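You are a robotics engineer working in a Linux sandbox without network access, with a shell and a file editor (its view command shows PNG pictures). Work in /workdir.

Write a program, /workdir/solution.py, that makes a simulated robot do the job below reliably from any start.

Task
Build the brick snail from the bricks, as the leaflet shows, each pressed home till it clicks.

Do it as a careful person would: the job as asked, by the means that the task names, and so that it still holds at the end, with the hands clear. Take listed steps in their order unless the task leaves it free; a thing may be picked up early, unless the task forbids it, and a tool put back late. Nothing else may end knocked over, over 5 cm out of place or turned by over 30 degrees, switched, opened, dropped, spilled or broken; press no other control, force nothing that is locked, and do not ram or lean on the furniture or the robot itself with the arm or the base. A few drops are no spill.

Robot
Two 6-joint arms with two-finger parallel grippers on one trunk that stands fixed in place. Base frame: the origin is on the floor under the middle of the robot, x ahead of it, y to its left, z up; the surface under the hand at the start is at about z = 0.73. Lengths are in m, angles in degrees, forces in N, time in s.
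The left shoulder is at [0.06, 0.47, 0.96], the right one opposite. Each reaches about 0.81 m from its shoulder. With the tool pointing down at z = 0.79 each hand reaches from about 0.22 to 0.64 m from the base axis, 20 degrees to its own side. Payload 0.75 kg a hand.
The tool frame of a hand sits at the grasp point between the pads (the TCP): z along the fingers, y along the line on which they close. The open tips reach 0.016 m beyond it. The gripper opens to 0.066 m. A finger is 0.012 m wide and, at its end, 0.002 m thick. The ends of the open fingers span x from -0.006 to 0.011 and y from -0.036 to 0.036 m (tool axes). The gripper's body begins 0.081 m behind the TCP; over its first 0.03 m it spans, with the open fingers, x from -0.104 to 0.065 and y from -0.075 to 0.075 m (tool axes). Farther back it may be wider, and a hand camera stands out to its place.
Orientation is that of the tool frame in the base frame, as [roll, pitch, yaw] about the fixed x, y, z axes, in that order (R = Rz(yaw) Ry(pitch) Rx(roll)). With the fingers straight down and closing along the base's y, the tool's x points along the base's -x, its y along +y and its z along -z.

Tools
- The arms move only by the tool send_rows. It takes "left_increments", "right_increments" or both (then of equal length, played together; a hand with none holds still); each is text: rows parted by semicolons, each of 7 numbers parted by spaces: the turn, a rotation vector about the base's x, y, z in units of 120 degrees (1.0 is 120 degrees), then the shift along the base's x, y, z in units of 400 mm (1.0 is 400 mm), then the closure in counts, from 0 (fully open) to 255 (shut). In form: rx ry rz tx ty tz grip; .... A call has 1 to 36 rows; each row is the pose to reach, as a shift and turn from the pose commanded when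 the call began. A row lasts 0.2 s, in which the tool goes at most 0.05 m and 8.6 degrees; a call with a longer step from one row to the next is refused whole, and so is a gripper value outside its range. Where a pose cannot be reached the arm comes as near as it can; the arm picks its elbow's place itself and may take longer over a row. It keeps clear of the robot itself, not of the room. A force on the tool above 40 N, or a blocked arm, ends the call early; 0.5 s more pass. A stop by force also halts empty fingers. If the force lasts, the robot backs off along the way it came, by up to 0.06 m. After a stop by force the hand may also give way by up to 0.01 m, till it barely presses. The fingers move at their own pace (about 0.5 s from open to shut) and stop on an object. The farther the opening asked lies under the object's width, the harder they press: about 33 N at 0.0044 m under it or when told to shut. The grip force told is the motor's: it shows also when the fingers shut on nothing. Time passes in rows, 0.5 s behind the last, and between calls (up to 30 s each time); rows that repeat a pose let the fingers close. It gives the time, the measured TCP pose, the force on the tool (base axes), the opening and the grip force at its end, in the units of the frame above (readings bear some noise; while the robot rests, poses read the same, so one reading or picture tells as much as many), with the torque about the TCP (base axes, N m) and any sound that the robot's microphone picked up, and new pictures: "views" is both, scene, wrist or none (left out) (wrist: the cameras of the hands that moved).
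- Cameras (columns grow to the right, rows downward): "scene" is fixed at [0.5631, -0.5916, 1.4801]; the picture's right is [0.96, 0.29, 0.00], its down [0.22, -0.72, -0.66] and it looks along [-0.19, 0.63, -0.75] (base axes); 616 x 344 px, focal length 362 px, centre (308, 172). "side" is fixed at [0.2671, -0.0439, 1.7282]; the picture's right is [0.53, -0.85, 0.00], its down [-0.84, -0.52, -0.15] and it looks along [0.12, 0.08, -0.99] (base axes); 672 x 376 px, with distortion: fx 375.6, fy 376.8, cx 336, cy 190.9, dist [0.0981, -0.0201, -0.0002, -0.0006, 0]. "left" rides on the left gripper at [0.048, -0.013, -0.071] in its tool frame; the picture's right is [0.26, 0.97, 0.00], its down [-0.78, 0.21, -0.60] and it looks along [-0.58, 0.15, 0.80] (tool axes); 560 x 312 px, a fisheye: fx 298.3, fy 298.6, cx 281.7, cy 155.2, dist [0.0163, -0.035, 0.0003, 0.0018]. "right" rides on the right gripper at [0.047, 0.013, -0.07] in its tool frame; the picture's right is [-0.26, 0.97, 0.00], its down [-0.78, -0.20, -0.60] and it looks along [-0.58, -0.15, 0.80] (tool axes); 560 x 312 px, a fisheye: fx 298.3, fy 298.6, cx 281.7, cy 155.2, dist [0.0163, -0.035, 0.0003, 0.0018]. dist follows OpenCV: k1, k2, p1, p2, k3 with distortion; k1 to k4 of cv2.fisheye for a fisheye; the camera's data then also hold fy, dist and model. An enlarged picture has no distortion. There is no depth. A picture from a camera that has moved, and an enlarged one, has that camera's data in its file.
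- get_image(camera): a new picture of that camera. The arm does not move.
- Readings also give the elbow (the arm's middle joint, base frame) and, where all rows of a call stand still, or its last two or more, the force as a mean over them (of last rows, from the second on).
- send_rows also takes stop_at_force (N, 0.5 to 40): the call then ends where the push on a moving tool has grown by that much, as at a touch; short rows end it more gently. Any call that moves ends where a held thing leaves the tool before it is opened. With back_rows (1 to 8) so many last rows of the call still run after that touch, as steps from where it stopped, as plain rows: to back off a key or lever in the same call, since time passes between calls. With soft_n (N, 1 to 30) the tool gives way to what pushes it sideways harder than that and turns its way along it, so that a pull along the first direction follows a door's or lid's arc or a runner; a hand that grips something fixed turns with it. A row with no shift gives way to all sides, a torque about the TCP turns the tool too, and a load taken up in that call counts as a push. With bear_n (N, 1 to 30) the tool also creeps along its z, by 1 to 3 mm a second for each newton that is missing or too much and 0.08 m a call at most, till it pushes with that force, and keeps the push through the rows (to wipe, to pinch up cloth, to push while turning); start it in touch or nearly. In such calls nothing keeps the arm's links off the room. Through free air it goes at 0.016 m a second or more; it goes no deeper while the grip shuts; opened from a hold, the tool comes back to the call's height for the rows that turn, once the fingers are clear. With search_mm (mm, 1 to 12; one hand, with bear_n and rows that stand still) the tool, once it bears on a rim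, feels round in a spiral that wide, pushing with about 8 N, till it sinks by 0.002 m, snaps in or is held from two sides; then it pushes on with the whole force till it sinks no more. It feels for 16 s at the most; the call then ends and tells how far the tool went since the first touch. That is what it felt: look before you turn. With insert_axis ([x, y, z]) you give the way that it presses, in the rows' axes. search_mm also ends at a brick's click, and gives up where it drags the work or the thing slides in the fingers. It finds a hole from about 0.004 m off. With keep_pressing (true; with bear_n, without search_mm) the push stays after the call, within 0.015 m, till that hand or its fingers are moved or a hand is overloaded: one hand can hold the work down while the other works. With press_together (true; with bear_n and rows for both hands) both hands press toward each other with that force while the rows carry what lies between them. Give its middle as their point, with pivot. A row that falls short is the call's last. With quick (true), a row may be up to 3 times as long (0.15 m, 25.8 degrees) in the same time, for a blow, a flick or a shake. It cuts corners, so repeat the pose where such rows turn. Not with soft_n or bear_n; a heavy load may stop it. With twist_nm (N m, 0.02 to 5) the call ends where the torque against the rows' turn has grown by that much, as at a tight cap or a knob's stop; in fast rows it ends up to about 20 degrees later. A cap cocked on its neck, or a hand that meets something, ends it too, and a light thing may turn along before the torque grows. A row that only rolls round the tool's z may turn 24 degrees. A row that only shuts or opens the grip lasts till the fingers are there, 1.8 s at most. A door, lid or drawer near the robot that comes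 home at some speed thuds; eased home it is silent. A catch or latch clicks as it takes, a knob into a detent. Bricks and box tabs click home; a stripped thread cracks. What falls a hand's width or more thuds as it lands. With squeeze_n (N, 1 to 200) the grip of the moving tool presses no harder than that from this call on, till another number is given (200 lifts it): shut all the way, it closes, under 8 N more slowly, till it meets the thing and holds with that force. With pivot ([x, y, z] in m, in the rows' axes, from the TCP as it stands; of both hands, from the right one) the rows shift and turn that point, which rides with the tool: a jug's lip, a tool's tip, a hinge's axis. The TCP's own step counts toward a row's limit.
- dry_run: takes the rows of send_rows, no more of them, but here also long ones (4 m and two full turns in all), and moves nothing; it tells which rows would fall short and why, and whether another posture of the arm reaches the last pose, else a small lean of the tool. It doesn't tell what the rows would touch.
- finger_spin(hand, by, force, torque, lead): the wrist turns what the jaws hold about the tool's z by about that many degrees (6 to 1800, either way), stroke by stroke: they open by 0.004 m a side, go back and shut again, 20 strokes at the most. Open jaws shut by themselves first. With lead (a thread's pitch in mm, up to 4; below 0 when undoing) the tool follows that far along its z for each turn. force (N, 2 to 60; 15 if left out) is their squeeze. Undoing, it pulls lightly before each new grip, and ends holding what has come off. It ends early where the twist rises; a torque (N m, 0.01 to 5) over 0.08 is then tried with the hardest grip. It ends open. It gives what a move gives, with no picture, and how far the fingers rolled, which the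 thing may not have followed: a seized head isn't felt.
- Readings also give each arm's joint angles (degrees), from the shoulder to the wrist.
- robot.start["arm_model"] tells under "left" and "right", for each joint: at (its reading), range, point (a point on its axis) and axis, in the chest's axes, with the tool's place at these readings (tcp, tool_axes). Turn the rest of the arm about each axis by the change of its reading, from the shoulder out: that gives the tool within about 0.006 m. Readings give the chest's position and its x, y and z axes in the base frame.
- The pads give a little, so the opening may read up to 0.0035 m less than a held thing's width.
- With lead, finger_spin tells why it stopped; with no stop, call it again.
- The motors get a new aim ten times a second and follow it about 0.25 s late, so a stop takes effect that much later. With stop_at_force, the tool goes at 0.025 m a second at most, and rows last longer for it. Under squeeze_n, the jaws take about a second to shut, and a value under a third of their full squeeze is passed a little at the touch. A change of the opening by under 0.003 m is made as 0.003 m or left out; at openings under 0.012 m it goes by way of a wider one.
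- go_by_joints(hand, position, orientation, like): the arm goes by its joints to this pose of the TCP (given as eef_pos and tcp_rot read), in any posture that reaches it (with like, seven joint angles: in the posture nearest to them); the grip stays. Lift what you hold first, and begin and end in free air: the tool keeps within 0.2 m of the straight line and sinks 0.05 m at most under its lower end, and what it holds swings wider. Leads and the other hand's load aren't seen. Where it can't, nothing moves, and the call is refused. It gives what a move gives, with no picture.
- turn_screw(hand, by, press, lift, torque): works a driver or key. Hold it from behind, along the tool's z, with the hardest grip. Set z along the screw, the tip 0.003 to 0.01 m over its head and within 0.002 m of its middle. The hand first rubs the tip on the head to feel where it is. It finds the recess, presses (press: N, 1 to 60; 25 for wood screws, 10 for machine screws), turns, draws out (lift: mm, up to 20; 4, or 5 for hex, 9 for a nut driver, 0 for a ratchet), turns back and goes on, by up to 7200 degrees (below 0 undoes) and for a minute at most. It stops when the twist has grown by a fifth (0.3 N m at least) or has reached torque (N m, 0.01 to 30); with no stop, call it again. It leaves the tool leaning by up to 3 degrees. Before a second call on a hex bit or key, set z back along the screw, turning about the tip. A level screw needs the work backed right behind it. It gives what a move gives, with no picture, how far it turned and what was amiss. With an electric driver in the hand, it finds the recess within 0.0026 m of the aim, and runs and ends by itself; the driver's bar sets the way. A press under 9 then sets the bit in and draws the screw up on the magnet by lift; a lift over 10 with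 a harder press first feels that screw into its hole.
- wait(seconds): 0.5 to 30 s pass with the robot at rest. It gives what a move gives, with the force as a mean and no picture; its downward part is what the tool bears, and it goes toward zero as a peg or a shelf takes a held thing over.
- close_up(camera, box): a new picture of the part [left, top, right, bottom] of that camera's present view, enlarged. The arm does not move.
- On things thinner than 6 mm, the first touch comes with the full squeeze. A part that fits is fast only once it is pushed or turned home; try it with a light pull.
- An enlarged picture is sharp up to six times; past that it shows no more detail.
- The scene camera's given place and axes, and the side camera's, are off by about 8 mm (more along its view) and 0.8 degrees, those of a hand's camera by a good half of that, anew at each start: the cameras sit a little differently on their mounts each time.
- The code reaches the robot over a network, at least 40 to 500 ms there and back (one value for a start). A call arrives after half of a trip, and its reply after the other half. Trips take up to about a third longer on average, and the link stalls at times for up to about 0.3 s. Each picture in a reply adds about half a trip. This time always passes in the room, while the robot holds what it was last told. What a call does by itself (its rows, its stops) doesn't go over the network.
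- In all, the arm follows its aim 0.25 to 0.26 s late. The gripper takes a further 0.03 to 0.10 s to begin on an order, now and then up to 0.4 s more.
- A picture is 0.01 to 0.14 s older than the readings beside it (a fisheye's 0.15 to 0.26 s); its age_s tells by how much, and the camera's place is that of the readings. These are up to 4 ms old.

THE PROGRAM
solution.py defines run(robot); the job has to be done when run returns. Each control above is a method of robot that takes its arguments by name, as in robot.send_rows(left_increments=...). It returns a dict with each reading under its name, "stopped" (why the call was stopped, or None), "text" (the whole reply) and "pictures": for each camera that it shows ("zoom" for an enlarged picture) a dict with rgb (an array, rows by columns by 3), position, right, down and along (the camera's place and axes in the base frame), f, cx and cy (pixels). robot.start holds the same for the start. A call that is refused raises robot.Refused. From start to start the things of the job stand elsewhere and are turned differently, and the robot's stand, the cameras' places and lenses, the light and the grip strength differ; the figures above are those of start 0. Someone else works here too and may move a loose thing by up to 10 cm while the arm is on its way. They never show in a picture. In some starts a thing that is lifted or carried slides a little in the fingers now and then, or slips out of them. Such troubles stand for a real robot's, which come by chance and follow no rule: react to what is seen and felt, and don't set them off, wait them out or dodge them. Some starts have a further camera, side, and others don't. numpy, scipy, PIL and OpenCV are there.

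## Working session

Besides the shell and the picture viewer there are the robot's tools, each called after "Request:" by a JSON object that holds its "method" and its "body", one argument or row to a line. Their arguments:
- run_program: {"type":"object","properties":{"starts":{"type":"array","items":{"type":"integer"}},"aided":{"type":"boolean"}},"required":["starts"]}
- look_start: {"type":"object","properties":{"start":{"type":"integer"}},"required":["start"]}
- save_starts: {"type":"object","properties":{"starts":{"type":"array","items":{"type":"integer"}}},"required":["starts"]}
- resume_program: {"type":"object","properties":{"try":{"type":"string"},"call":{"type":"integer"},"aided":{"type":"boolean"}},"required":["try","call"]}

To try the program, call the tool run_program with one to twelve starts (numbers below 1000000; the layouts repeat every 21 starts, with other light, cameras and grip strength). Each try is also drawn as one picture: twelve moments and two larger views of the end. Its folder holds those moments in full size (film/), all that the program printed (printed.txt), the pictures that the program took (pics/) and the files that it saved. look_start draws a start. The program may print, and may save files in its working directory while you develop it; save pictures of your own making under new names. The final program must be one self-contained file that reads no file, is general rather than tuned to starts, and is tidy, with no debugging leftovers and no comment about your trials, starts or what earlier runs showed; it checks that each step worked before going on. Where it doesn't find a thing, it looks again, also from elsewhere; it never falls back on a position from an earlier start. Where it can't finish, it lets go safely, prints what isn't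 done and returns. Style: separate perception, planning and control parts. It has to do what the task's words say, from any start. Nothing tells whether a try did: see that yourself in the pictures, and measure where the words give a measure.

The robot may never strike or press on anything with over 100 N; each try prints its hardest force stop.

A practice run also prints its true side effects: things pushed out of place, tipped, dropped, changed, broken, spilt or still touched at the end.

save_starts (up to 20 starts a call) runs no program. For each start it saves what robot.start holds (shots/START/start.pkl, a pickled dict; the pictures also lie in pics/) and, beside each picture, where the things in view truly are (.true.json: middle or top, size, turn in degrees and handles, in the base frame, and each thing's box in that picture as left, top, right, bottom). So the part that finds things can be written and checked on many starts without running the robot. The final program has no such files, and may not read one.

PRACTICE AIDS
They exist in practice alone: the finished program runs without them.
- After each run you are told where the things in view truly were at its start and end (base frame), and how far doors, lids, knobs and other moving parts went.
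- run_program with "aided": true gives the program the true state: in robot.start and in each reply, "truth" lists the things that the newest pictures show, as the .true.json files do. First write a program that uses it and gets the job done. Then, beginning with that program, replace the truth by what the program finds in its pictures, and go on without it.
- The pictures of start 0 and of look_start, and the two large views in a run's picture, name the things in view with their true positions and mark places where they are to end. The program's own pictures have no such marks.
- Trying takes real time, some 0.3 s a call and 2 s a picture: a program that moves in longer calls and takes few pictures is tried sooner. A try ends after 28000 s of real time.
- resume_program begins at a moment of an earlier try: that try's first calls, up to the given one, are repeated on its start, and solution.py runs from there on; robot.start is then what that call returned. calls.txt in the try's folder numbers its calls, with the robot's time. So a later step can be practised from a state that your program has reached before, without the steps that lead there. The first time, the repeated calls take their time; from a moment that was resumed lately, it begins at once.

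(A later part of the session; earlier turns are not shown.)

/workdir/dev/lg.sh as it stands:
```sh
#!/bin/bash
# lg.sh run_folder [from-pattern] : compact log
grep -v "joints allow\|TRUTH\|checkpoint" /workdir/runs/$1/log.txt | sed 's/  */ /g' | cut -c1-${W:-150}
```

Request:
{"method": "run_program", "body": {
  "starts": [300,301,302,303,304,305,306,307,308,309,310,311]
}}

```text
start 300: the program ran to its end; ended at 1136 s after 673 calls; force stops 0; side effects: none; picture: runs/052_start300/film.png
truly, at the start (base frame, m): green base plate middle [0.381, -0.056, 0.735], turned 100.0 degrees; yellow two-by-two sloped brick middle [0.495, -0.076, 0.742], turned 85.0 degrees; yellow two-by-four brick middle [0.544, 0.161, 0.742], turned -85.0 degrees; yellow two-by-four brick middle [0.509, -0.185, 0.742], turned 110.0 degrees; red two-by-three brick middle [0.252, 0.104, 0.742], turned 93.0 degrees; white two-by-three brick middle [0.32, -0.261, 0.742], turned 125.0 degrees; yellow two-by-two brick middle [0.286, 0.27, 0.742], turned 24.0 degrees; white two-by-two brick middle [0.368, 0.102, 0.742], turned 63.0 degrees; blue two-by-four brick middle [0.228, -0.233, 0.742], turned 34.0 degrees; red two-by-two sloped brick middle [0.39, -0.213, 0.742], turned 95.0 degrees; white two-by-two brick middle [0.251, -0.311, 0.742], turned 26.0 degrees; red two-by-two sloped brick middle [0.374, 0.164, 0.742], turned -60.0 degrees; yellow two-by-three brick middle [0.407, 0.3, 0.742], turned -5.0 degrees; black round brick middle [0.259, 0.368, 0.742], turned 141.0 degrees; black round brick middle [0.253, -0.03, 0.742], turned 122.0 degrees; brick snail leaflet middle [0.679, -0.03, 0.863], turned -90.0 degrees
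truly, at the end (base frame, m): green base plate middle [0.352, -0.073, 0.735], turned 115.0 degrees; yellow two-by-two sloped brick middle [0.325, -0.015, 0.748], turned 115.0 degrees; yellow two-by-four brick middle [0.346, -0.059, 0.748], turned -65.0 degrees; yellow two-by-four brick middle [0.373, -0.117, 0.748], turned 115.0 degrees; red two-by-three brick middle [0.336, -0.037, 0.767], turned -65.0 degrees; white two-by-three brick middle [0.356, -0.081, 0.767], turned 115.0 degrees; yellow two-by-two brick middle [0.379, -0.131, 0.767], turned 115.0 degrees; white two-by-two brick middle [0.346, -0.059, 0.806], turned 115.0 degrees; blue two-by-four brick middle [0.352, -0.073, 0.786], turned 115.0 degrees; red two-by-two sloped brick middle [0.332, -0.03, 0.806], turned 115.0 degrees; white two-by-two brick middle [0.332, -0.03, 0.786], turned 115.0 degrees; red two-by-two sloped brick middle [0.359, -0.088, 0.806], turned -65.0 degrees; yellow two-by-three brick middle [0.383, -0.139, 0.786], turned -65.0 degrees; black round brick middle [0.397, -0.15, 0.806], turned 140.0 degrees; black round brick middle [0.382, -0.156, 0.806], turned 69.0 degrees; sticker middle [0.381, 0.425, 0.805], turned -90.0 degrees
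truly, parts that move: gift box front wall turns from 90 (shut) to 0 (open) degrees: 0 at the start, 0 to 0 on the way, 0 at the end
The snail is built; every brick clicked and was seen in its place.

start 301: the program ran to its end; ended at 1176 s after 676 calls; force stops 0; side effects: none; picture: runs/052_start301/film.png
truly, at the start (base frame, m): green base plate middle [0.46, 0.011, 0.735], turned -174.0 degrees; yellow two-by-two sloped brick middle [0.319, -0.123, 0.742], turned -53.0 degrees; yellow two-by-four brick middle [0.521, 0.167, 0.742], turned 74.0 degrees; yellow two-by-four brick middle [0.606, -0.231, 0.742], turned 164.0 degrees; red two-by-three brick middle [0.32, 0.434, 0.742], turned 143.0 degrees; white two-by-three brick middle [0.616, -0.111, 0.742], turned -106.0 degrees; yellow two-by-two brick middle [0.619, 0.196, 0.742], turned 118.0 degrees; white two-by-two brick middle [0.533, 0.343, 0.742], turned 133.0 degrees; blue two-by-four brick middle [0.494, -0.122, 0.742], turned -67.0 degrees; red two-by-two sloped brick middle [0.314, 0.052, 0.742], turned -151.0 degrees; white two-by-two brick middle [0.418, -0.125, 0.742], turned 149.0 degrees; red two-by-two sloped brick middle [0.516, 0.407, 0.742], turned -41.0 degrees; yellow two-by-three brick middle [0.316, 0.155, 0.742], turned -27.0 degrees; black round brick middle [0.737, 0.402, 0.742], turned 57.0 degrees; black round brick middle [0.585, 0.303, 0.742], turned 52.0 degrees
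truly, at the end (base frame, m): green base plate middle [0.442, 0.148, 0.735], turned -146.0 degrees; yellow two-by-two sloped brick middle [0.495, 0.184, 0.748], turned 34.0 degrees; yellow two-by-four brick middle [0.402, 0.121, 0.748], turned -146.0 degrees; yellow two-by-four brick middle [0.455, 0.157, 0.748], turned 34.0 degrees; red two-by-three brick middle [0.475, 0.17, 0.767], turned -146.0 degrees; white two-by-three brick middle [0.435, 0.144, 0.767], turned 34.0 degrees; yellow two-by-two brick middle [0.389, 0.112, 0.767], turned -146.0 degrees; white two-by-two brick middle [0.481, 0.175, 0.787], turned -146.0 degrees; blue two-by-four brick middle [0.442, 0.148, 0.787], turned 34.0 degrees; red two-by-two sloped brick middle [0.481, 0.175, 0.806], turned 34.0 degrees; white two-by-two brick middle [0.455, 0.157, 0.806], turned -146.0 degrees; red two-by-two sloped brick middle [0.428, 0.139, 0.806], turned -146.0 degrees; yellow two-by-three brick middle [0.382, 0.108, 0.787], turned 34.0 degrees; black round brick middle [0.373, 0.092, 0.806], turned 28.0 degrees; black round brick middle [0.364, 0.105, 0.806], turned 15.0 degrees; sticker middle [0.481, 0.525, 0.805], turned -90.0 degrees
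truly, parts that move: gift box right front ear turns from 90 (shut) to 0 (open) degrees: -0 at the start, -0 to -0 on the way, -0 at the end
Setback with the yellow 2x4 brick: the green plate is not where it was seen.
Setback with the red 2x2 slope: the plate is not where it was seen.
The snail is built; every brick clicked and was seen in its place.

start 302: the program ran to its end; ended at 802 s after 500 calls; force stops 0; side effects: none; picture: runs/052_start302/film.png
truly, at the start (base frame, m): green base plate middle [0.424, -0.159, 0.735], turned -93.0 degrees; yellow two-by-two sloped brick middle [0.252, -0.398, 0.742], turned -126.0 degrees; yellow two-by-four brick middle [0.259, -0.186, 0.742], turned 82.0 degrees; yellow two-by-four brick middle [0.533, -0.301, 0.742], turned -61.0 degrees; red two-by-three brick middle [0.405, 0.122, 0.742], turned 34.0 degrees; white two-by-three brick middle [0.37, -0.43, 0.742], turned -36.0 degrees; yellow two-by-two brick middle [0.528, -0.066, 0.742], turned 86.0 degrees; white two-by-two brick middle [0.544, -0.009, 0.742], turned -36.0 degrees; blue two-by-four brick middle [0.293, -0.289, 0.742], turned 147.0 degrees; red two-by-two sloped brick middle [0.289, -0.09, 0.742], turned -72.0 degrees; white two-by-two brick middle [0.323, -0.214, 0.742], turned -65.0 degrees; red two-by-two sloped brick middle [0.246, -0.026, 0.742], turned 92.0 degrees; yellow two-by-three brick middle [0.614, 0.107, 0.742], turned 37.0 degrees; black round brick middle [0.272, 0.055, 0.742], turned -81.0 degrees; black round brick middle [0.541, 0.084, 0.742], turned -65.0 degrees; sticker middle [0.381, 0.275, 0.805], turned -90.0 degrees
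truly, at the end (base frame, m): green base plate middle [0.417, -0.176, 0.735], turned -93.0 degrees; yellow two-by-two sloped brick middle [0.413, -0.24, 0.748], turned -93.0 degrees; yellow two-by-four brick middle [0.416, -0.192, 0.748], turned 87.0 degrees; yellow two-by-four brick middle [0.42, -0.128, 0.748], turned 87.0 degrees; red two-by-three brick middle [0.415, -0.216, 0.767], turned 87.0 degrees; white two-by-three brick middle [0.417, -0.168, 0.767], turned 87.0 degrees; yellow two-by-two brick middle [0.421, -0.112, 0.767], turned 177.0 degrees; white two-by-two brick middle [0.416, -0.193, 0.806], turned 87.0 degrees; blue two-by-four brick middle [0.417, -0.176, 0.787], turned -93.0 degrees; red two-by-two sloped brick middle [0.414, -0.224, 0.806], turned -93.0 degrees; white two-by-two brick middle [0.414, -0.224, 0.787], turned -3.0 degrees; red two-by-two sloped brick middle [0.418, -0.161, 0.806], turned 87.0 degrees; yellow two-by-three brick middle [0.421, -0.104, 0.787], turned 87.0 degrees; black round brick middle [0.43, -0.088, 0.806], turned -146.0 degrees; black round brick middle [0.414, -0.087, 0.805], turned -156.0 degrees; sticker middle [0.381, 0.275, 0.805], turned -90.0 degrees
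truly, parts that move: gift box left front ear turns from 90 (shut) to 0 (open) degrees: -0 at the start, -0 to -0 on the way, -0 at the end
The snail is built; every brick clicked and was seen in its place.

start 303: the program ran to its end; ended at 1250 s after 681 calls; force stops 0; side effects: none; picture: runs/052_start303/film.png
truly, at the start (base frame, m): green base plate middle [0.491, 0.038, 0.735], turned 164.0 degrees; yellow two-by-two sloped brick middle [0.328, 0.11, 0.742], turned -66.0 degrees; yellow two-by-four brick middle [0.406, 0.21, 0.742], turned -171.0 degrees; yellow two-by-four brick middle [0.56, -0.16, 0.742], turned -83.0 degrees; red two-by-three brick middle [0.446, -0.164, 0.742], turned 129.0 degrees; white two-by-three brick middle [0.329, -0.237, 0.742], turned 76.0 degrees; yellow two-by-two brick middle [0.39, 0.348, 0.742], turned 86.0 degrees; white two-by-two brick middle [0.316, 0.285, 0.742], turned 132.0 degrees; blue two-by-four brick middle [0.446, -0.332, 0.742], turned 7.0 degrees; red two-by-two sloped brick middle [0.373, -0.096, 0.742], turned -90.0 degrees; white two-by-two brick middle [0.569, -0.277, 0.742], turned -33.0 degrees; red two-by-two sloped brick middle [0.578, 0.162, 0.742], turned -3.0 degrees; yellow two-by-three brick middle [0.332, 0.205, 0.742], turned -179.0 degrees; black round brick middle [0.625, 0.3, 0.742], turned 143.0 degrees; black round brick middle [0.324, 0.043, 0.742], turned -162.0 degrees; sticker middle [0.481, 0.425, 0.805], turned -90.0 degrees
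truly, at the end (base frame, m): green base plate middle [0.425, 0.103, 0.735], turned -137.0 degrees; yellow two-by-two sloped brick middle [0.472, 0.147, 0.748], turned 43.0 degrees; yellow two-by-four brick middle [0.39, 0.071, 0.748], turned 43.0 degrees; yellow two-by-four brick middle [0.437, 0.114, 0.748], turned 43.0 degrees; red two-by-three brick middle [0.455, 0.13, 0.767], turned -138.0 degrees; white two-by-three brick middle [0.419, 0.098, 0.767], turned -137.0 degrees; yellow two-by-two brick middle [0.378, 0.06, 0.767], turned -47.0 degrees; white two-by-two brick middle [0.461, 0.136, 0.786], turned -137.0 degrees; blue two-by-four brick middle [0.425, 0.103, 0.786], turned -137.0 degrees; red two-by-two sloped brick middle [0.413, 0.093, 0.806], turned -137.0 degrees; white two-by-two brick middle [0.437, 0.114, 0.806], turned 43.0 degrees; red two-by-two sloped brick middle [0.461, 0.136, 0.806], turned 43.0 degrees; yellow two-by-three brick middle [0.372, 0.054, 0.787], turned 43.0 degrees; black round brick middle [0.366, 0.038, 0.806], turned 96.0 degrees; black round brick middle [0.355, 0.049, 0.806], turned -114.0 degrees; sticker middle [0.481, 0.425, 0.805], turned -90.0 degrees
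truly, parts that move: gift box front wall turns from 90 (shut) to 0 (open) degrees: 0 at the start, 0 to 0 on the way, 0 at the end
Setback with the red 2x2 slope: the red 2x2 slope is not where it was seen.
Setback with the black round: a brick of the model has come loose.
The snail is built; every brick clicked and was seen in its place.

start 304: the program ran to its end; ended at 915 s after 565 calls; force stops 0; side effects: none; picture: runs/052_start304/film.png
truly, at the start (base frame, m): green base plate middle [0.36, -0.075, 0.735], turned -84.0 degrees; yellow two-by-two sloped brick middle [0.473, -0.109, 0.742], turned -15.0 degrees; yellow two-by-four brick middle [0.514, 0.079, 0.742], turned -151.0 degrees; yellow two-by-four brick middle [0.284, -0.292, 0.742], turned -48.0 degrees; red two-by-three brick middle [0.326, 0.122, 0.742], turned -169.0 degrees; white two-by-three brick middle [0.543, -0.245, 0.742], turned 129.0 degrees; yellow two-by-two brick middle [0.544, -0.029, 0.742], turned -89.0 degrees; white two-by-two brick middle [0.405, 0.321, 0.742], turned 128.0 degrees; blue two-by-four brick middle [0.401, -0.23, 0.742], turned 78.0 degrees; red two-by-two sloped brick middle [0.538, -0.118, 0.742], turned -174.0 degrees; white two-by-two brick middle [0.464, -0.277, 0.742], turned -147.0 degrees; red two-by-two sloped brick middle [0.513, 0.168, 0.742], turned -111.0 degrees; yellow two-by-three brick middle [0.339, 0.222, 0.742], turned -69.0 degrees; black round brick middle [0.396, 0.235, 0.742], turned -158.0 degrees; black round brick middle [0.49, 0.295, 0.742], turned -104.0 degrees; sticker middle [0.431, 0.425, 0.805], turned -90.0 degrees
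truly, at the end (base frame, m): green base plate middle [0.35, -0.085, 0.735], turned -84.0 degrees; yellow two-by-two sloped brick middle [0.343, -0.022, 0.748], turned 96.0 degrees; yellow two-by-four brick middle [0.348, -0.07, 0.748], turned -84.0 degrees; yellow two-by-four brick middle [0.355, -0.133, 0.748], turned 96.0 degrees; red two-by-three brick middle [0.346, -0.046, 0.767], turned -84.0 degrees; white two-by-three brick middle [0.351, -0.093, 0.767], turned -84.0 degrees; yellow two-by-two brick middle [0.357, -0.149, 0.767], turned 6.0 degrees; white two-by-two brick middle [0.348, -0.07, 0.806], turned 96.0 degrees; blue two-by-four brick middle [0.35, -0.086, 0.787], turned 96.0 degrees; red two-by-two sloped brick middle [0.345, -0.038, 0.806], turned 96.0 degrees; white two-by-two brick middle [0.345, -0.038, 0.787], turned -84.0 degrees; red two-by-two sloped brick middle [0.352, -0.101, 0.806], turned -84.0 degrees; yellow two-by-three brick middle [0.358, -0.157, 0.786], turned -84.0 degrees; black round brick middle [0.351, -0.174, 0.806], turned 128.0 degrees; black round brick middle [0.367, -0.172, 0.806], turned 137.0 degrees; sticker middle [0.431, 0.425, 0.805], turned -90.0 degrees
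truly, parts that move: gift box right front ear turns from 90 (shut) to 0 (open) degrees: -0 at the start, -0 to -0 on the way, -0 at the end
The snail is built; every brick clicked and was seen in its place.

start 305: the program ran to its end; ended at 1144 s after 614 calls; force stops 0; side effects: none; picture: runs/052_start305/film.png
truly, at the start (base frame, m): green base plate middle [0.468, 0.063, 0.735], turned -120.0 degrees; yellow two-by-two sloped brick middle [0.541, -0.195, 0.742], turned -89.0 degrees; yellow two-by-four brick middle [0.296, 0.114, 0.742], turned -172.0 degrees; yellow two-by-four brick middle [0.433, -0.186, 0.742], turned -48.0 degrees; red two-by-three brick middle [0.314, 0.332, 0.742], turned 26.0 degrees; white two-by-three brick middle [0.21, -0.196, 0.742], turned -175.0 degrees; yellow two-by-two brick middle [0.289, 0.199, 0.742], turned 23.0 degrees; white two-by-two brick middle [0.257, 0.006, 0.742], turned -131.0 degrees; blue two-by-four brick middle [0.313, -0.168, 0.742], turned 151.0 degrees; red two-by-two sloped brick middle [0.225, -0.094, 0.742], turned -20.0 degrees; white two-by-two brick middle [0.438, -0.093, 0.742], turned 159.0 degrees; red two-by-two sloped brick middle [0.522, 0.289, 0.742], turned -29.0 degrees; yellow two-by-three brick middle [0.464, 0.33, 0.742], turned 90.0 degrees; black round brick middle [0.28, 0.06, 0.742], turned 116.0 degrees; black round brick middle [0.55, 0.226, 0.742], turned 55.0 degrees; sticker middle [0.381, 0.475, 0.805], turned -90.0 degrees
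truly, at the end (base frame, m): green base plate middle [0.411, 0.092, 0.735], turned -120.0 degrees; yellow two-by-two sloped brick middle [0.379, 0.036, 0.748], turned -120.0 degrees; yellow two-by-four brick middle [0.435, 0.133, 0.748], turned 60.0 degrees; yellow two-by-four brick middle [0.403, 0.078, 0.748], turned 60.0 degrees; red two-by-three brick middle [0.391, 0.057, 0.767], turned -120.0 degrees; white two-by-three brick middle [0.415, 0.099, 0.767], turned 60.0 degrees; yellow two-by-two brick middle [0.443, 0.147, 0.767], turned -30.0 degrees; white two-by-two brick middle [0.387, 0.05, 0.786], turned 150.0 degrees; blue two-by-four brick middle [0.411, 0.092, 0.786], turned 60.0 degrees; red two-by-two sloped brick middle [0.419, 0.106, 0.806], turned 60.0 degrees; white two-by-two brick middle [0.403, 0.078, 0.806], turned 60.0 degrees; red two-by-two sloped brick middle [0.387, 0.05, 0.806], turned -120.0 degrees; yellow two-by-three brick middle [0.447, 0.154, 0.786], turned 60.0 degrees; black round brick middle [0.448, 0.172, 0.806], turned 129.0 degrees; black round brick middle [0.462, 0.164, 0.806], turned 43.0 degrees; sticker middle [0.381, 0.475, 0.805], turned -90.0 degrees
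truly, parts that move: gift box right front ear turns from 90 (shut) to 0 (open) degrees: -0 at the start, -0 to -0 on the way, -0 at the end
Setback with the yellow 2x4 brick: the right arm was stopped: it cannot reach that far.
Setback with the yellow 2x4 brick: the right arm was stopped: it cannot reach that far.
Setback with the yellow 2x4 brick: the right arm was stopped: it cannot reach that far.
The snail is built; every brick clicked and was seen in its place.

start 306: the program ran to its end; ended at 1080 s after 559 calls; force stops 0; side effects: none; picture: runs/052_start306/film.png
truly, at the start (base frame, m): green base plate middle [0.401, 0.105, 0.735], turned -69.0 degrees; yellow two-by-two sloped brick middle [0.336, -0.122, 0.742], turned 124.0 degrees; yellow two-by-four brick middle [0.363, 0.335, 0.742], turned 91.0 degrees; yellow two-by-four brick middle [0.324, -0.196, 0.742], turned -109.0 degrees; red two-by-three brick middle [0.265, 0.286, 0.742], turned -26.0 degrees; white two-by-three brick middle [0.647, -0.235, 0.742], turned -60.0 degrees; yellow two-by-two brick middle [0.281, 0.355, 0.742], turned -135.0 degrees; white two-by-two brick middle [0.543, 0.056, 0.742], turned 102.0 degrees; blue two-by-four brick middle [0.513, -0.14, 0.742], turned 126.0 degrees; red two-by-two sloped brick middle [0.531, -0.238, 0.742], turned -58.0 degrees; white two-by-two brick middle [0.27, -0.273, 0.742], turned -70.0 degrees; red two-by-two sloped brick middle [0.276, 0.119, 0.742], turned -75.0 degrees; yellow two-by-three brick middle [0.511, 0.27, 0.742], turned 22.0 degrees; black round brick middle [0.575, 0.186, 0.742], turned 137.0 degrees; black round brick middle [0.426, 0.322, 0.742], turned 4.0 degrees; sticker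 middle [0.431, 0.475, 0.805], turned -90.0 degrees
truly, at the end (base frame, m): green base plate middle [0.391, 0.118, 0.735], turned -68.0 degrees; yellow two-by-two sloped brick middle [0.415, 0.058, 0.748], turned -68.0 degrees; yellow two-by-four brick middle [0.373, 0.162, 0.748], turned 112.0 degrees; yellow two-by-four brick middle [0.397, 0.103, 0.748], turned -68.0 degrees; red two-by-three brick middle [0.406, 0.081, 0.767], turned -68.0 degrees; white two-by-three brick middle [0.388, 0.125, 0.767], turned -68.0 degrees; yellow two-by-two brick middle [0.368, 0.177, 0.767], turned -158.0 degrees; white two-by-two brick middle [0.409, 0.073, 0.786], turned 112.0 degrees; blue two-by-four brick middle [0.391, 0.118, 0.786], turned 112.0 degrees; red two-by-two sloped brick middle [0.385, 0.133, 0.806], turned 111.0 degrees; white two-by-two brick middle [0.397, 0.103, 0.806], turned -68.0 degrees; red two-by-two sloped brick middle [0.409, 0.073, 0.806], turned -68.0 degrees; yellow two-by-three brick middle [0.365, 0.185, 0.786], turned -68.0 degrees; black round brick middle [0.351, 0.197, 0.806], turned -177.0 degrees; black round brick middle [0.366, 0.203, 0.806], turned 64.0 degrees; sticker middle [0.431, 0.475, 0.805], turned -90.0 degrees
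truly, parts that move: gift box right front ear turns from 90 (shut) to 0 (open) degrees: -0 at the start, -0 to -0 on the way, -0 at the end
The snail is built; every brick clicked and was seen in its place.

start 307: the program ran to its end; ended at 953 s after 554 calls; force stops 0; side effects: none; picture: runs/052_start307/film.png
truly, at the start (base frame, m): green base plate middle [0.399, -0.145, 0.735], turned -93.0 degrees; yellow two-by-two sloped brick middle [0.264, -0.388, 0.742], turned -143.0 degrees; yellow two-by-four brick middle [0.274, -0.081, 0.742], turned 0.0 degrees; yellow two-by-four brick middle [0.539, -0.142, 0.742], turned 9.0 degrees; red two-by-three brick middle [0.56, 0.038, 0.742], turned 8.0 degrees; white two-by-three brick middle [0.281, -0.311, 0.742], turned 68.0 degrees; yellow two-by-two brick middle [0.403, 0.11, 0.742], turned 152.0 degrees; white two-by-two brick middle [0.291, 0.021, 0.742], turned -76.0 degrees; blue two-by-four brick middle [0.468, -0.311, 0.742], turned 155.0 degrees; red two-by-two sloped brick middle [0.307, -0.21, 0.742], turned -134.0 degrees; white two-by-two brick middle [0.324, -0.434, 0.742], turned -74.0 degrees; red two-by-two sloped brick middle [0.38, 0.247, 0.742], turned -12.0 degrees; yellow two-by-three brick middle [0.432, 0.005, 0.742], turned 28.0 degrees; black round brick middle [0.55, 0.13, 0.742], turned 123.0 degrees; black round brick middle [0.307, 0.11, 0.742], turned 18.0 degrees; dropper middle [0.557, -0.723, 0.788], turned -90.0 degrees
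truly, at the end (base frame, m): green base plate middle [0.388, -0.165, 0.735], turned -94.0 degrees; yellow two-by-two sloped brick middle [0.383, -0.229, 0.748], turned -94.0 degrees; yellow two-by-four brick middle [0.391, -0.117, 0.748], turned 86.0 degrees; yellow two-by-four brick middle [0.386, -0.181, 0.748], turned 86.0 degrees; red two-by-three brick middle [0.385, -0.205, 0.767], turned 86.0 degrees; white two-by-three brick middle [0.388, -0.157, 0.767], turned 86.0 degrees; yellow two-by-two brick middle [0.392, -0.101, 0.767], turned 176.0 degrees; white two-by-two brick middle [0.386, -0.181, 0.806], turned -94.0 degrees; blue two-by-four brick middle [0.387, -0.165, 0.787], turned -94.0 degrees; red two-by-two sloped brick middle [0.384, -0.213, 0.806], turned -94.0 degrees; white two-by-two brick middle [0.384, -0.213, 0.787], turned -4.0 degrees; red two-by-two sloped brick middle [0.388, -0.149, 0.806], turned 86.0 degrees; yellow two-by-three brick middle [0.392, -0.093, 0.786], turned 86.0 degrees; black round brick middle [0.385, -0.076, 0.806], turned 11.0 degrees; black round brick middle [0.401, -0.078, 0.806], turned -60.0 degrees; sticker middle [0.431, 0.325, 0.805], turned -90.0 degrees
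truly, parts that move: gift box front wall turns from 90 (shut) to 0 (open) degrees: 0 at the start, 0 to 0 on the way, 0 at the end
The snail is built; every brick clicked and was seen in its place.

start 308: the program ran to its end; ended at 1213 s after 635 calls; force stops 0; side effects: none; picture: runs/052_start308/film.png
truly, at the start (base frame, m): green base plate middle [0.424, 0.111, 0.735], turned -102.0 degrees; yellow two-by-two sloped brick middle [0.428, -0.16, 0.742], turned -173.0 degrees; yellow two-by-four brick middle [0.298, 0.067, 0.742], turned 36.0 degrees; yellow two-by-four brick middle [0.364, -0.224, 0.742], turned 19.0 degrees; red two-by-three brick middle [0.384, 0.281, 0.742], turned 13.0 degrees; white two-by-three brick middle [0.39, -0.071, 0.742], turned -169.0 degrees; yellow two-by-two brick middle [0.275, 0.252, 0.742], turned 48.0 degrees; white two-by-two brick middle [0.268, -0.042, 0.742], turned -76.0 degrees; blue two-by-four brick middle [0.559, -0.25, 0.742], turned -14.0 degrees; red two-by-two sloped brick middle [0.578, -0.073, 0.742], turned -13.0 degrees; white two-by-two brick middle [0.281, -0.212, 0.742], turned 142.0 degrees; red two-by-two sloped brick middle [0.549, 0.081, 0.742], turned -74.0 degrees; yellow two-by-three brick middle [0.511, -0.088, 0.742], turned 72.0 degrees; black round brick middle [0.592, 0.179, 0.742], turned -130.0 degrees; black round brick middle [0.581, 0.012, 0.742], turned -128.0 degrees; sticker middle [0.431, 0.375, 0.805], turned -90.0 degrees
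truly, at the end (base frame, m): green base plate middle [0.412, 0.113, 0.735], turned -101.0 degrees; yellow two-by-two sloped brick middle [0.4, 0.05, 0.748], turned -102.0 degrees; yellow two-by-four brick middle [0.422, 0.16, 0.748], turned 79.0 degrees; yellow two-by-four brick middle [0.409, 0.097, 0.748], turned 79.0 degrees; red two-by-three brick middle [0.404, 0.073, 0.767], turned -101.0 degrees; white two-by-three brick middle [0.414, 0.12, 0.767], turned -101.0 degrees; yellow two-by-two brick middle [0.425, 0.175, 0.767], turned -12.0 degrees; white two-by-two brick middle [0.403, 0.066, 0.786], turned -101.0 degrees; blue two-by-four brick middle [0.412, 0.113, 0.786], turned 79.0 degrees; red two-by-two sloped brick middle [0.415, 0.128, 0.806], turned 79.0 degrees; white two-by-two brick middle [0.409, 0.097, 0.806], turned 79.0 degrees; red two-by-two sloped brick middle [0.403, 0.066, 0.806], turned -101.0 degrees; yellow two-by-three brick middle [0.427, 0.183, 0.786], turned 78.0 degrees; black round brick middle [0.438, 0.198, 0.806], turned -115.0 degrees; black round brick middle [0.422, 0.201, 0.806], turned -152.0 degrees; sticker middle [0.431, 0.375, 0.805], turned -90.0 degrees
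truly, parts that move: gift box front wall turns from 90 (shut) to 0 (open) degrees: 0 at the start, 0 to 0 on the way, 0 at the end
Setback with the yellow 2x4 brick: the yellow 2x4 brick is not where it was seen.
The snail is built; every brick clicked and was seen in its place.

start 309: the program ran to its end; ended at 987 s after 526 calls; force stops 0; side effects: none; picture: runs/052_start309/film.png
truly, at the start (base frame, m): green base plate middle [0.437, 0.003, 0.735], turned 96.0 degrees; yellow two-by-two sloped brick middle [0.527, -0.229, 0.742], turned -66.0 degrees; yellow two-by-four brick middle [0.332, 0.296, 0.742], turned 93.0 degrees; yellow two-by-four brick middle [0.495, 0.159, 0.742], turned 10.0 degrees; red two-by-three brick middle [0.274, 0.383, 0.742], turned -46.0 degrees; white two-by-three brick middle [0.532, -0.147, 0.742], turned -73.0 degrees; yellow two-by-two brick middle [0.477, 0.296, 0.742], turned 51.0 degrees; white two-by-two brick middle [0.538, 0.065, 0.742], turned 58.0 degrees; blue two-by-four brick middle [0.308, -0.124, 0.742], turned 99.0 degrees; red two-by-two sloped brick middle [0.383, -0.249, 0.742], turned 177.0 degrees; white two-by-two brick middle [0.392, -0.145, 0.742], turned 123.0 degrees; red two-by-two sloped brick middle [0.389, 0.329, 0.742], turned -65.0 degrees; yellow two-by-three brick middle [0.302, 0.166, 0.742], turned -82.0 degrees; black round brick middle [0.253, 0.018, 0.742], turned -54.0 degrees; black round brick middle [0.358, 0.173, 0.742], turned 178.0 degrees; sticker middle [0.431, 0.475, 0.805], turned -90.0 degrees
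truly, at the end (base frame, m): green base plate middle [0.369, 0.072, 0.735], turned 53.0 degrees; yellow two-by-two sloped brick middle [0.33, 0.021, 0.748], turned -127.0 degrees; yellow two-by-four brick middle [0.359, 0.059, 0.748], turned 53.0 degrees; yellow two-by-four brick middle [0.398, 0.11, 0.748], turned -127.0 degrees; red two-by-three brick middle [0.344, 0.04, 0.767], turned -127.0 degrees; white two-by-three brick middle [0.373, 0.078, 0.767], turned -127.0 degrees; yellow two-by-two brick middle [0.408, 0.123, 0.767], turned -37.0 degrees; white two-by-two brick middle [0.339, 0.034, 0.787], turned -37.0 degrees; blue two-by-four brick middle [0.369, 0.072, 0.786], turned 52.0 degrees; red two-by-two sloped brick middle [0.378, 0.085, 0.806], turned 52.0 degrees; white two-by-two brick middle [0.359, 0.059, 0.806], turned 53.0 degrees; red two-by-two sloped brick middle [0.339, 0.034, 0.806], turned -127.0 degrees; yellow two-by-three brick middle [0.412, 0.129, 0.786], turned -127.0 degrees; black round brick middle [0.416, 0.147, 0.806], turned 23.0 degrees; black round brick middle [0.429, 0.137, 0.806], turned -176.0 degrees; sticker middle [0.431, 0.475, 0.805], turned -90.0 degrees
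truly, parts that move: gift box right front ear turns from 90 (shut) to 0 (open) degrees: -0 at the start, -0 to -0 on the way, -0 at the end
The snail is built; every brick clicked and was seen in its place.

start 310: the program ran to its end; ended at 2005 s after 459 calls; force stops 0; side effects: none; picture: runs/052_start310/film.png
truly, at the start (base frame, m): green base plate middle [0.584, -0.102, 0.735], turned -101.0 degrees; yellow two-by-two sloped brick middle [0.455, -0.189, 0.742], turned 105.0 degrees; yellow two-by-four brick middle [0.557, 0.073, 0.742], turned -88.0 degrees; yellow two-by-four brick middle [0.31, -0.203, 0.742], turned 108.0 degrees; red two-by-three brick middle [0.503, 0.166, 0.742], turned -2.0 degrees; white two-by-three brick middle [0.357, -0.298, 0.742], turned -52.0 degrees; yellow two-by-two brick middle [0.331, 0.185, 0.742], turned 144.0 degrees; white two-by-two brick middle [0.412, -0.122, 0.742], turned -154.0 degrees; blue two-by-four brick middle [0.511, -0.376, 0.742], turned -60.0 degrees; red two-by-two sloped brick middle [0.562, -0.28, 0.742], turned -108.0 degrees; white two-by-two brick middle [0.667, -0.355, 0.742], turned -35.0 degrees; red two-by-two sloped brick middle [0.454, -0.028, 0.742], turned -24.0 degrees; yellow two-by-three brick middle [0.328, -0.044, 0.742], turned 160.0 degrees; black round brick middle [0.51, 0.072, 0.742], turned 154.0 degrees; black round brick middle [0.43, 0.039, 0.742], turned 121.0 degrees; sticker middle [0.481, 0.325, 0.805], turned -90.0 degrees
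truly, at the end (base frame, m): green base plate middle [0.408, -0.144, 0.735], turned -127.0 degrees; yellow two-by-two sloped brick middle [0.506, -0.214, 0.742], turned 40.0 degrees; yellow two-by-four brick middle [0.557, 0.073, 0.742], turned -88.0 degrees; yellow two-by-four brick middle [0.379, -0.183, 0.748], turned 53.0 degrees; red two-by-three brick middle [0.503, 0.166, 0.742], turned -2.0 degrees; white two-by-three brick middle [0.357, -0.298, 0.742], turned -52.0 degrees; yellow two-by-two brick middle [0.331, 0.185, 0.742], turned 144.0 degrees; white two-by-two brick middle [0.422, -0.257, 0.742], turned -139.0 degrees; blue two-by-four brick middle [0.511, -0.376, 0.742], turned -60.0 degrees; red two-by-two sloped brick middle [0.569, -0.292, 0.742], turned -160.0 degrees; white two-by-two brick middle [0.667, -0.355, 0.742], turned -35.0 degrees; red two-by-two sloped brick middle [0.303, -0.103, 0.742], turned -60.0 degrees; yellow two-by-three brick middle [0.328, -0.044, 0.742], turned 160.0 degrees; black round brick middle [0.51, 0.072, 0.742], turned 154.0 degrees; black round brick middle [0.43, 0.039, 0.742], turned 121.0 degrees; sticker middle [0.481, 0.325, 0.805], turned -90.0 degrees
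truly, parts that move: gift box front wall turns from 90 (shut) to 0 (open) degrees: 0 at the start, 0 to 0 on the way, 0 at the end; gift box right front ear turns from 90 (shut) to 0 (open) degrees: -0 at the start, -0 to -0 on the way, -0 at the end; gift box right lid wing turns from 90 (shut) to 0 (open) degrees: 0 at the start, 0 to 0 on the way, 0 at the end
Setback with the yellow 2x4 brick: the green plate is not where it was seen.
Setback with the yellow 2x4 brick: the green plate is not where it was seen.
Setback with the yellow 2x4 brick: the plate is not where it was seen.
Setback with the yellow 2x4 brick: the yellow 2x4 brick cannot be taken where it lies.
Setback with the yellow 2x4 brick: the yellow 2x4 brick is not where it was seen.
Setback with the yellow 2x4 brick: the yellow 2x4 brick cannot be taken where it lies.
Setback with the yellow 2x4 brick: the yellow 2x4 brick cannot be taken where it lies.
Setback with the yellow 2x4 brick: the yellow 2x4 brick cannot be taken where it lies.
Setback with the yellow 2x4 brick: the yellow 2x4 brick cannot be taken where it lies.
Setback with the yellow 2x4 brick: the yellow 2x4 brick cannot be taken where it lies.
Setback with the yellow 2x4 brick: the yellow 2x4 brick cannot be taken where it lies.
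Setback with the yellow 2x4 brick: the yellow 2x4 brick cannot be taken where it lies.
Setback with the yellow 2x4 brick: the yellow 2x4 brick cannot be taken where it lies.
Stopped: the yellow 2x4 brick could not be set.
Not done: the yellow 2x4 brick of layer 1 is not set.
Not done: the yellow 2x2 slope of layer 1 is not set.
Not done: the red 2x3 brick of layer 2 is not set.
Not done: the white 2x3 brick of layer 2 is not set.
Not done: the yellow 2x2 brick of layer 2 is not set.
Not done: the blue 2x4 brick of layer 3 is not set.
Not done: the white 2x2 brick of layer 3 is not set.
Not done: the red 2x2 slope of layer 4 is not set.
Not done: the white 2x2 brick of layer 4 is not set.
Not done: the red 2x2 slope of layer 4 is not set.
Not done: the yellow 2x3 brick of layer 3 is not set.
Not done: the black round of layer 4 is not set.
Not done: the black round of layer 4 is not set.

start 311: the program ran to its end; ended at 897 s after 544 calls; force stops 0; side effects: none; picture: runs/052_start311/film.png
truly, at the start (base frame, m): green base plate middle [0.479, -0.121, 0.735], turned 161.0 degrees; yellow two-by-two sloped brick middle [0.555, 0.019, 0.742], turned -48.0 degrees; yellow two-by-four brick middle [0.366, 0.239, 0.742], turned -40.0 degrees; yellow two-by-four brick middle [0.283, -0.117, 0.742], turned -172.0 degrees; red two-by-three brick middle [0.457, 0.102, 0.742], turned -149.0 degrees; white two-by-three brick middle [0.328, -0.271, 0.742], turned -79.0 degrees; yellow two-by-two brick middle [0.444, 0.191, 0.742], turned -52.0 degrees; white two-by-two brick middle [0.517, 0.207, 0.742], turned 68.0 degrees; blue two-by-four brick middle [0.539, -0.294, 0.742], turned -115.0 degrees; red two-by-two sloped brick middle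 [0.332, -0.026, 0.742], turned 98.0 degrees; white two-by-two brick middle [0.318, -0.169, 0.742], turned 94.0 degrees; red two-by-two sloped brick middle [0.33, 0.077, 0.742], turned 37.0 degrees; yellow two-by-three brick middle [0.248, -0.002, 0.742], turned 53.0 degrees; black round brick middle [0.568, 0.153, 0.742], turned 28.0 degrees; black round brick middle [0.409, 0.014, 0.742], turned -146.0 degrees; sticker middle [0.431, 0.425, 0.805], turned -90.0 degrees
truly, at the end (base frame, m): green base plate middle [0.455, -0.167, 0.735], turned 147.0 degrees; yellow two-by-two sloped brick middle [0.509, -0.201, 0.748], turned -33.0 degrees; yellow two-by-four brick middle [0.468, -0.176, 0.748], turned 147.0 degrees; yellow two-by-four brick middle [0.414, -0.141, 0.748], turned 147.0 degrees; red two-by-three brick middle [0.488, -0.188, 0.767], turned 147.0 degrees; white two-by-three brick middle [0.448, -0.163, 0.767], turned 147.0 degrees; yellow two-by-two brick middle [0.401, -0.132, 0.767], turned -123.0 degrees; white two-by-two brick middle [0.468, -0.176, 0.806], turned -33.0 degrees; blue two-by-four brick middle [0.455, -0.167, 0.787], turned 147.0 degrees; red two-by-two sloped brick middle [0.495, -0.193, 0.806], turned -33.0 degrees; white two-by-two brick middle [0.495, -0.193, 0.787], turned 57.0 degrees; red two-by-two sloped brick middle [0.441, -0.158, 0.806], turned 147.0 degrees; yellow two-by-three brick middle [0.394, -0.128, 0.787], turned -32.0 degrees; black round brick middle [0.376, -0.126, 0.806], turned -4.0 degrees; black round brick middle [0.385, -0.113, 0.806], turned -147.0 degrees; sticker middle [0.431, 0.425, 0.805], turned -90.0 degrees
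truly, parts that move: gift box right front ear turns from 90 (shut) to 0 (open) degrees: -0 at the start, -0 to -0 on the way, -0 at the end; gift box front wall turns from 90 (shut) to 0 (open) degrees: 0 at the start, 0 to 0 on the way, 0 at the end
The snail is built; every brick clicked and was seen in its place.
```

```bash
cd /workdir; W=420 dev/lg.sh 052_start310 | grep -n "=====\|SETBACK\|SET \|RELAY\|DRAG\|PICK\|STOP\|HANGS\|TOP\|MEND\|TEXT\|SITE\|BEYOND\|SEEK\|DROPPED\|SURVEY\|WAY\|box?\|plate?" | cut -c1-230 | head -90
```

```text
7: plate? 0.44 102 [ 0.628 -0.147 0.734]
8: plate? 0.44 102 [ 0.628 -0.147 0.734]
9: SURVEY 18 18 14 of 14 True ['0.44', '0.85', '0.81', '0.81', '0.63', '0.79', '0.70', '0.73', '0.78', '0.76', '0.83', '0.76', '0.73', '0.78', '0.73', '0.65', '0.74', '0.71']
11: box? [0.556 0.334 0.73 ] 0.76 755
13:===== yellow 2x4 brick
14:SITE [ 0.06 -0.47 0.96] [-165.0 -60.0 0.0 | 0.0 0.0 45.0]
22:RELAY yellow 2x2 slope [ 0.462 -0.179 0.73 ] [0. 0. 1.] right 0.15 0.0476 lean [0. 0.]
39:SITE [ 0.06 -0.47 0.96] [-165.0 -60.0 0.0 | 0.0 0.0 45.0]
44: BEYOND [35.296 69.628 31.346 -1.587 78.557 46.933]
45:SITE [ 0.06 -0.47 0.96] [-165.0 -45.0 0.0 | 0.0 0.0 -15.0]
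46:RELAY white 2x2 brick [ 0.418 -0.112 0.73 ] [0. 0. 1.] right 0.05 0.0476 lean [0. 0.]
67:SITE [ 0.06 -0.47 0.96] [-165.0 -45.0 0.0 | 0.0 0.0 -15.0]
75:SETBACK the green plate is not where it was seen 
78: plate? 0.44 104 [ 0.628 -0.147 0.734]
79: plate? 0.44 104 [ 0.628 -0.147 0.734]
80: SURVEY 18 18 14 of 14 True ['0.44', '0.85', '0.81', '0.72', '0.81', '0.63', '0.70', '0.73', '0.78', '0.77', '0.83', '0.76', '0.71', '0.73', '0.73', '0.65', '0.74', '0.69']
82: box? [0.556 0.334 0.73 ] 0.76 755
84:===== yellow 2x4 brick
85:SITE [ 0.06 -0.47 0.96] [-150.0 0.0 0.0 | 0.0 0.0 -30.0]
87:RELAY red 2x2 slope [ 0.569 -0.27 0.73 ] [0. 0. 1.] right 0.11 0.0476 lean [-0. 0.]
104:SITE [ 0.06 -0.47 0.96] [-150.0 0.0 0.0 | 0.0 0.0 -30.0]
112:SETBACK the green plate is not where it was seen 
115: plate? 0.44 104 [ 0.628 -0.147 0.734]
116: plate? 0.44 104 [ 0.628 -0.147 0.734]
117: SURVEY 18 18 14 of 14 True ['0.44', '0.85', '0.81', '0.73', '0.81', '0.71', '0.74', '0.69', '0.78', '0.76', '0.71', '0.73', '0.76', '0.77', '0.73', '0.65', '0.75', '0.70']
119: box? [0.556 0.334 0.73 ] 0.76 755
121:===== yellow 2x4 brick
122:SITE [ 0.06 -0.47 0.96] [-150.0 0.0 0.0 | 0.0 0.0 -30.0]
143:PICK yellow 2x4 brick [ 0.318 -0.193] 0.32 0.0476
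173:SETBACK the plate is not where it was seen 
182: plate? 0.20 -242 [ 0.732 -0.202 0.734]
183: plate? 0.20 -242 [ 0.732 -0.202 0.734]
184: plate? 0.79 628 [ 0.481 -0.076 0.734]
185: plate? 0.79 628 [ 0.481 -0.076 0.734]
186: SURVEY 14 14 13 of 14 True ['0.79', '0.81', '0.73', '0.81', '0.77', '0.77', '0.72', '0.81', '0.73', '0.77', '0.73', '0.65', '0.74', '0.69']
188: plate? 0.67 468 [ 0.469 -0.081 0.737]
189: plate? 0.67 468 [ 0.469 -0.081 0.737]
190: SURVEY 14 14 13 of 14 True ['0.67', '0.75', '0.72', '0.69', '0.69', '0.69', '0.73', '0.74', '0.69', '0.71', '0.71', '0.70', '0.67', '0.69']
194: plate? 0.33 -10 [0.532 0.229 0.729]
195: plate? 0.33 -10 [0.532 0.229 0.729]
196: plate? 0.23 -34 [0.804 0.442 0.73 ]
197: plate? 0.23 -34 [0.804 0.442 0.73 ]
198: SURVEY 0 14 13 of 14 True []
201: plate? 0.15 -243 [0.53 0.267 0.721]
202: plate? 0.15 -243 [0.53 0.267 0.721]
203: plate? 0.20 -2 [0.089 0.295 0.731]
204: plate? 0.20 -2 [0.089 0.295 0.731]
205: SURVEY 1 14 13 of 14 True ['0.71']
208: plate? 0.35 -2 [ 0.879 -0.19 0.73 ]
209: plate? 0.35 -2 [ 0.879 -0.19 0.73 ]
210: plate? 0.35 -1 [ 0.472 -0.087 0.716]
211: plate? 0.35 -1 [ 0.472 -0.087 0.716]
212: plate? 0.31 -2 [ 0.876 -0.185 0.729]
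213: plate? 0.31 -2 [ 0.876 -0.185 0.729]
214: SURVEY 5 14 13 of 14 True ['0.74', '0.60', '0.62', '0.55', '0.65']
217: plate? 0.31 -62 [ 0.477 -0.092 0.736]
218: plate? 0.31 -62 [ 0.477 -0.092 0.736]
219: plate? 0.31 -63 [ 0.476 -0.092 0.736]
220: plate? 0.31 -63 [ 0.476 -0.092 0.736]
221: plate? 0.00 0 [ 0.9 -0.37 0.727]
222: plate? 0.00 0 [ 0.9 -0.37 0.727]
223: SURVEY 5 14 13 of 14 True ['0.71', '0.61', '0.61', '0.60', '0.60']
226: plate? 0.67 349 [ 0.485 -0.085 0.743]
227: plate? 0.67 349 [ 0.485 -0.085 0.743]
228: SURVEY 10 14 13 of 14 True ['0.67', '0.71', '0.73', '0.68', '0.72', '0.72', '0.53', '0.72', '0.55', '0.58']
231: plate? 0.00 0 [ 0.898 -0.196 0.734]
232: plate? 0.00 0 [ 0.898 -0.196 0.734]
233: plate? 0.00 0 [ 0.901 -0.344 0.723]
234: plate? 0.00 0 [ 0.901 -0.344 0.723]
235: plate? 0.58 196 [ 0.477 -0.075 0.727]
236: plate? 0.58 196 [ 0.477 -0.075 0.727]
237: SURVEY 8 16 13 of 14 True ['0.67', '0.70', '0.64', '0.81', '0.66', '0.56', '0.73', '0.75']
240: plate? 0.28 -43 [0.405 0.332 0.707]
241: plate? 0.28 -43 [0.405 0.332 0.707]
242: plate? 0.44 11 [0.517 0.007 0.733]
243: plate? 0.44 11 [0.517 0.007 0.733]
244: SURVEY 2 16 13 of 14 True ['0.79', '0.74']
247: SURVEY 0 16 13 of 14 True []
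253: SURVEY 0 16 13 of 14 True []
256: plate? 0.00 0 [ 0.914 -0.122 0.72 ]
257: plate? 0.00 0 [ 0.914 -0.122 0.72 ]
258: plate? 0.43 14 [ 0.414 -0.091 0.728]
259: plate? 0.43 14 [ 0.414 -0.091 0.728]
260: plate? 0.00 0 [ 0.894 -0.032 0.727]
261: plate? 0.00 0 [ 0.894 -0.032 0.727]
262: SURVEY 5 17 13 of 14 True ['0.68', '0.56', '0.66', '0.64', '0.54']
265: plate? 0.44 128 [ 0.468 -0.083 0.721]
266: plate? 0.44 128 [ 0.468 -0.083 0.721]
267: SURVEY 4 17 13 of 14 True ['0.44', '0.63', '0.57', '0.54']
270: plate? 0.32 -43 [ 0.47 -0.089 0.713]
```

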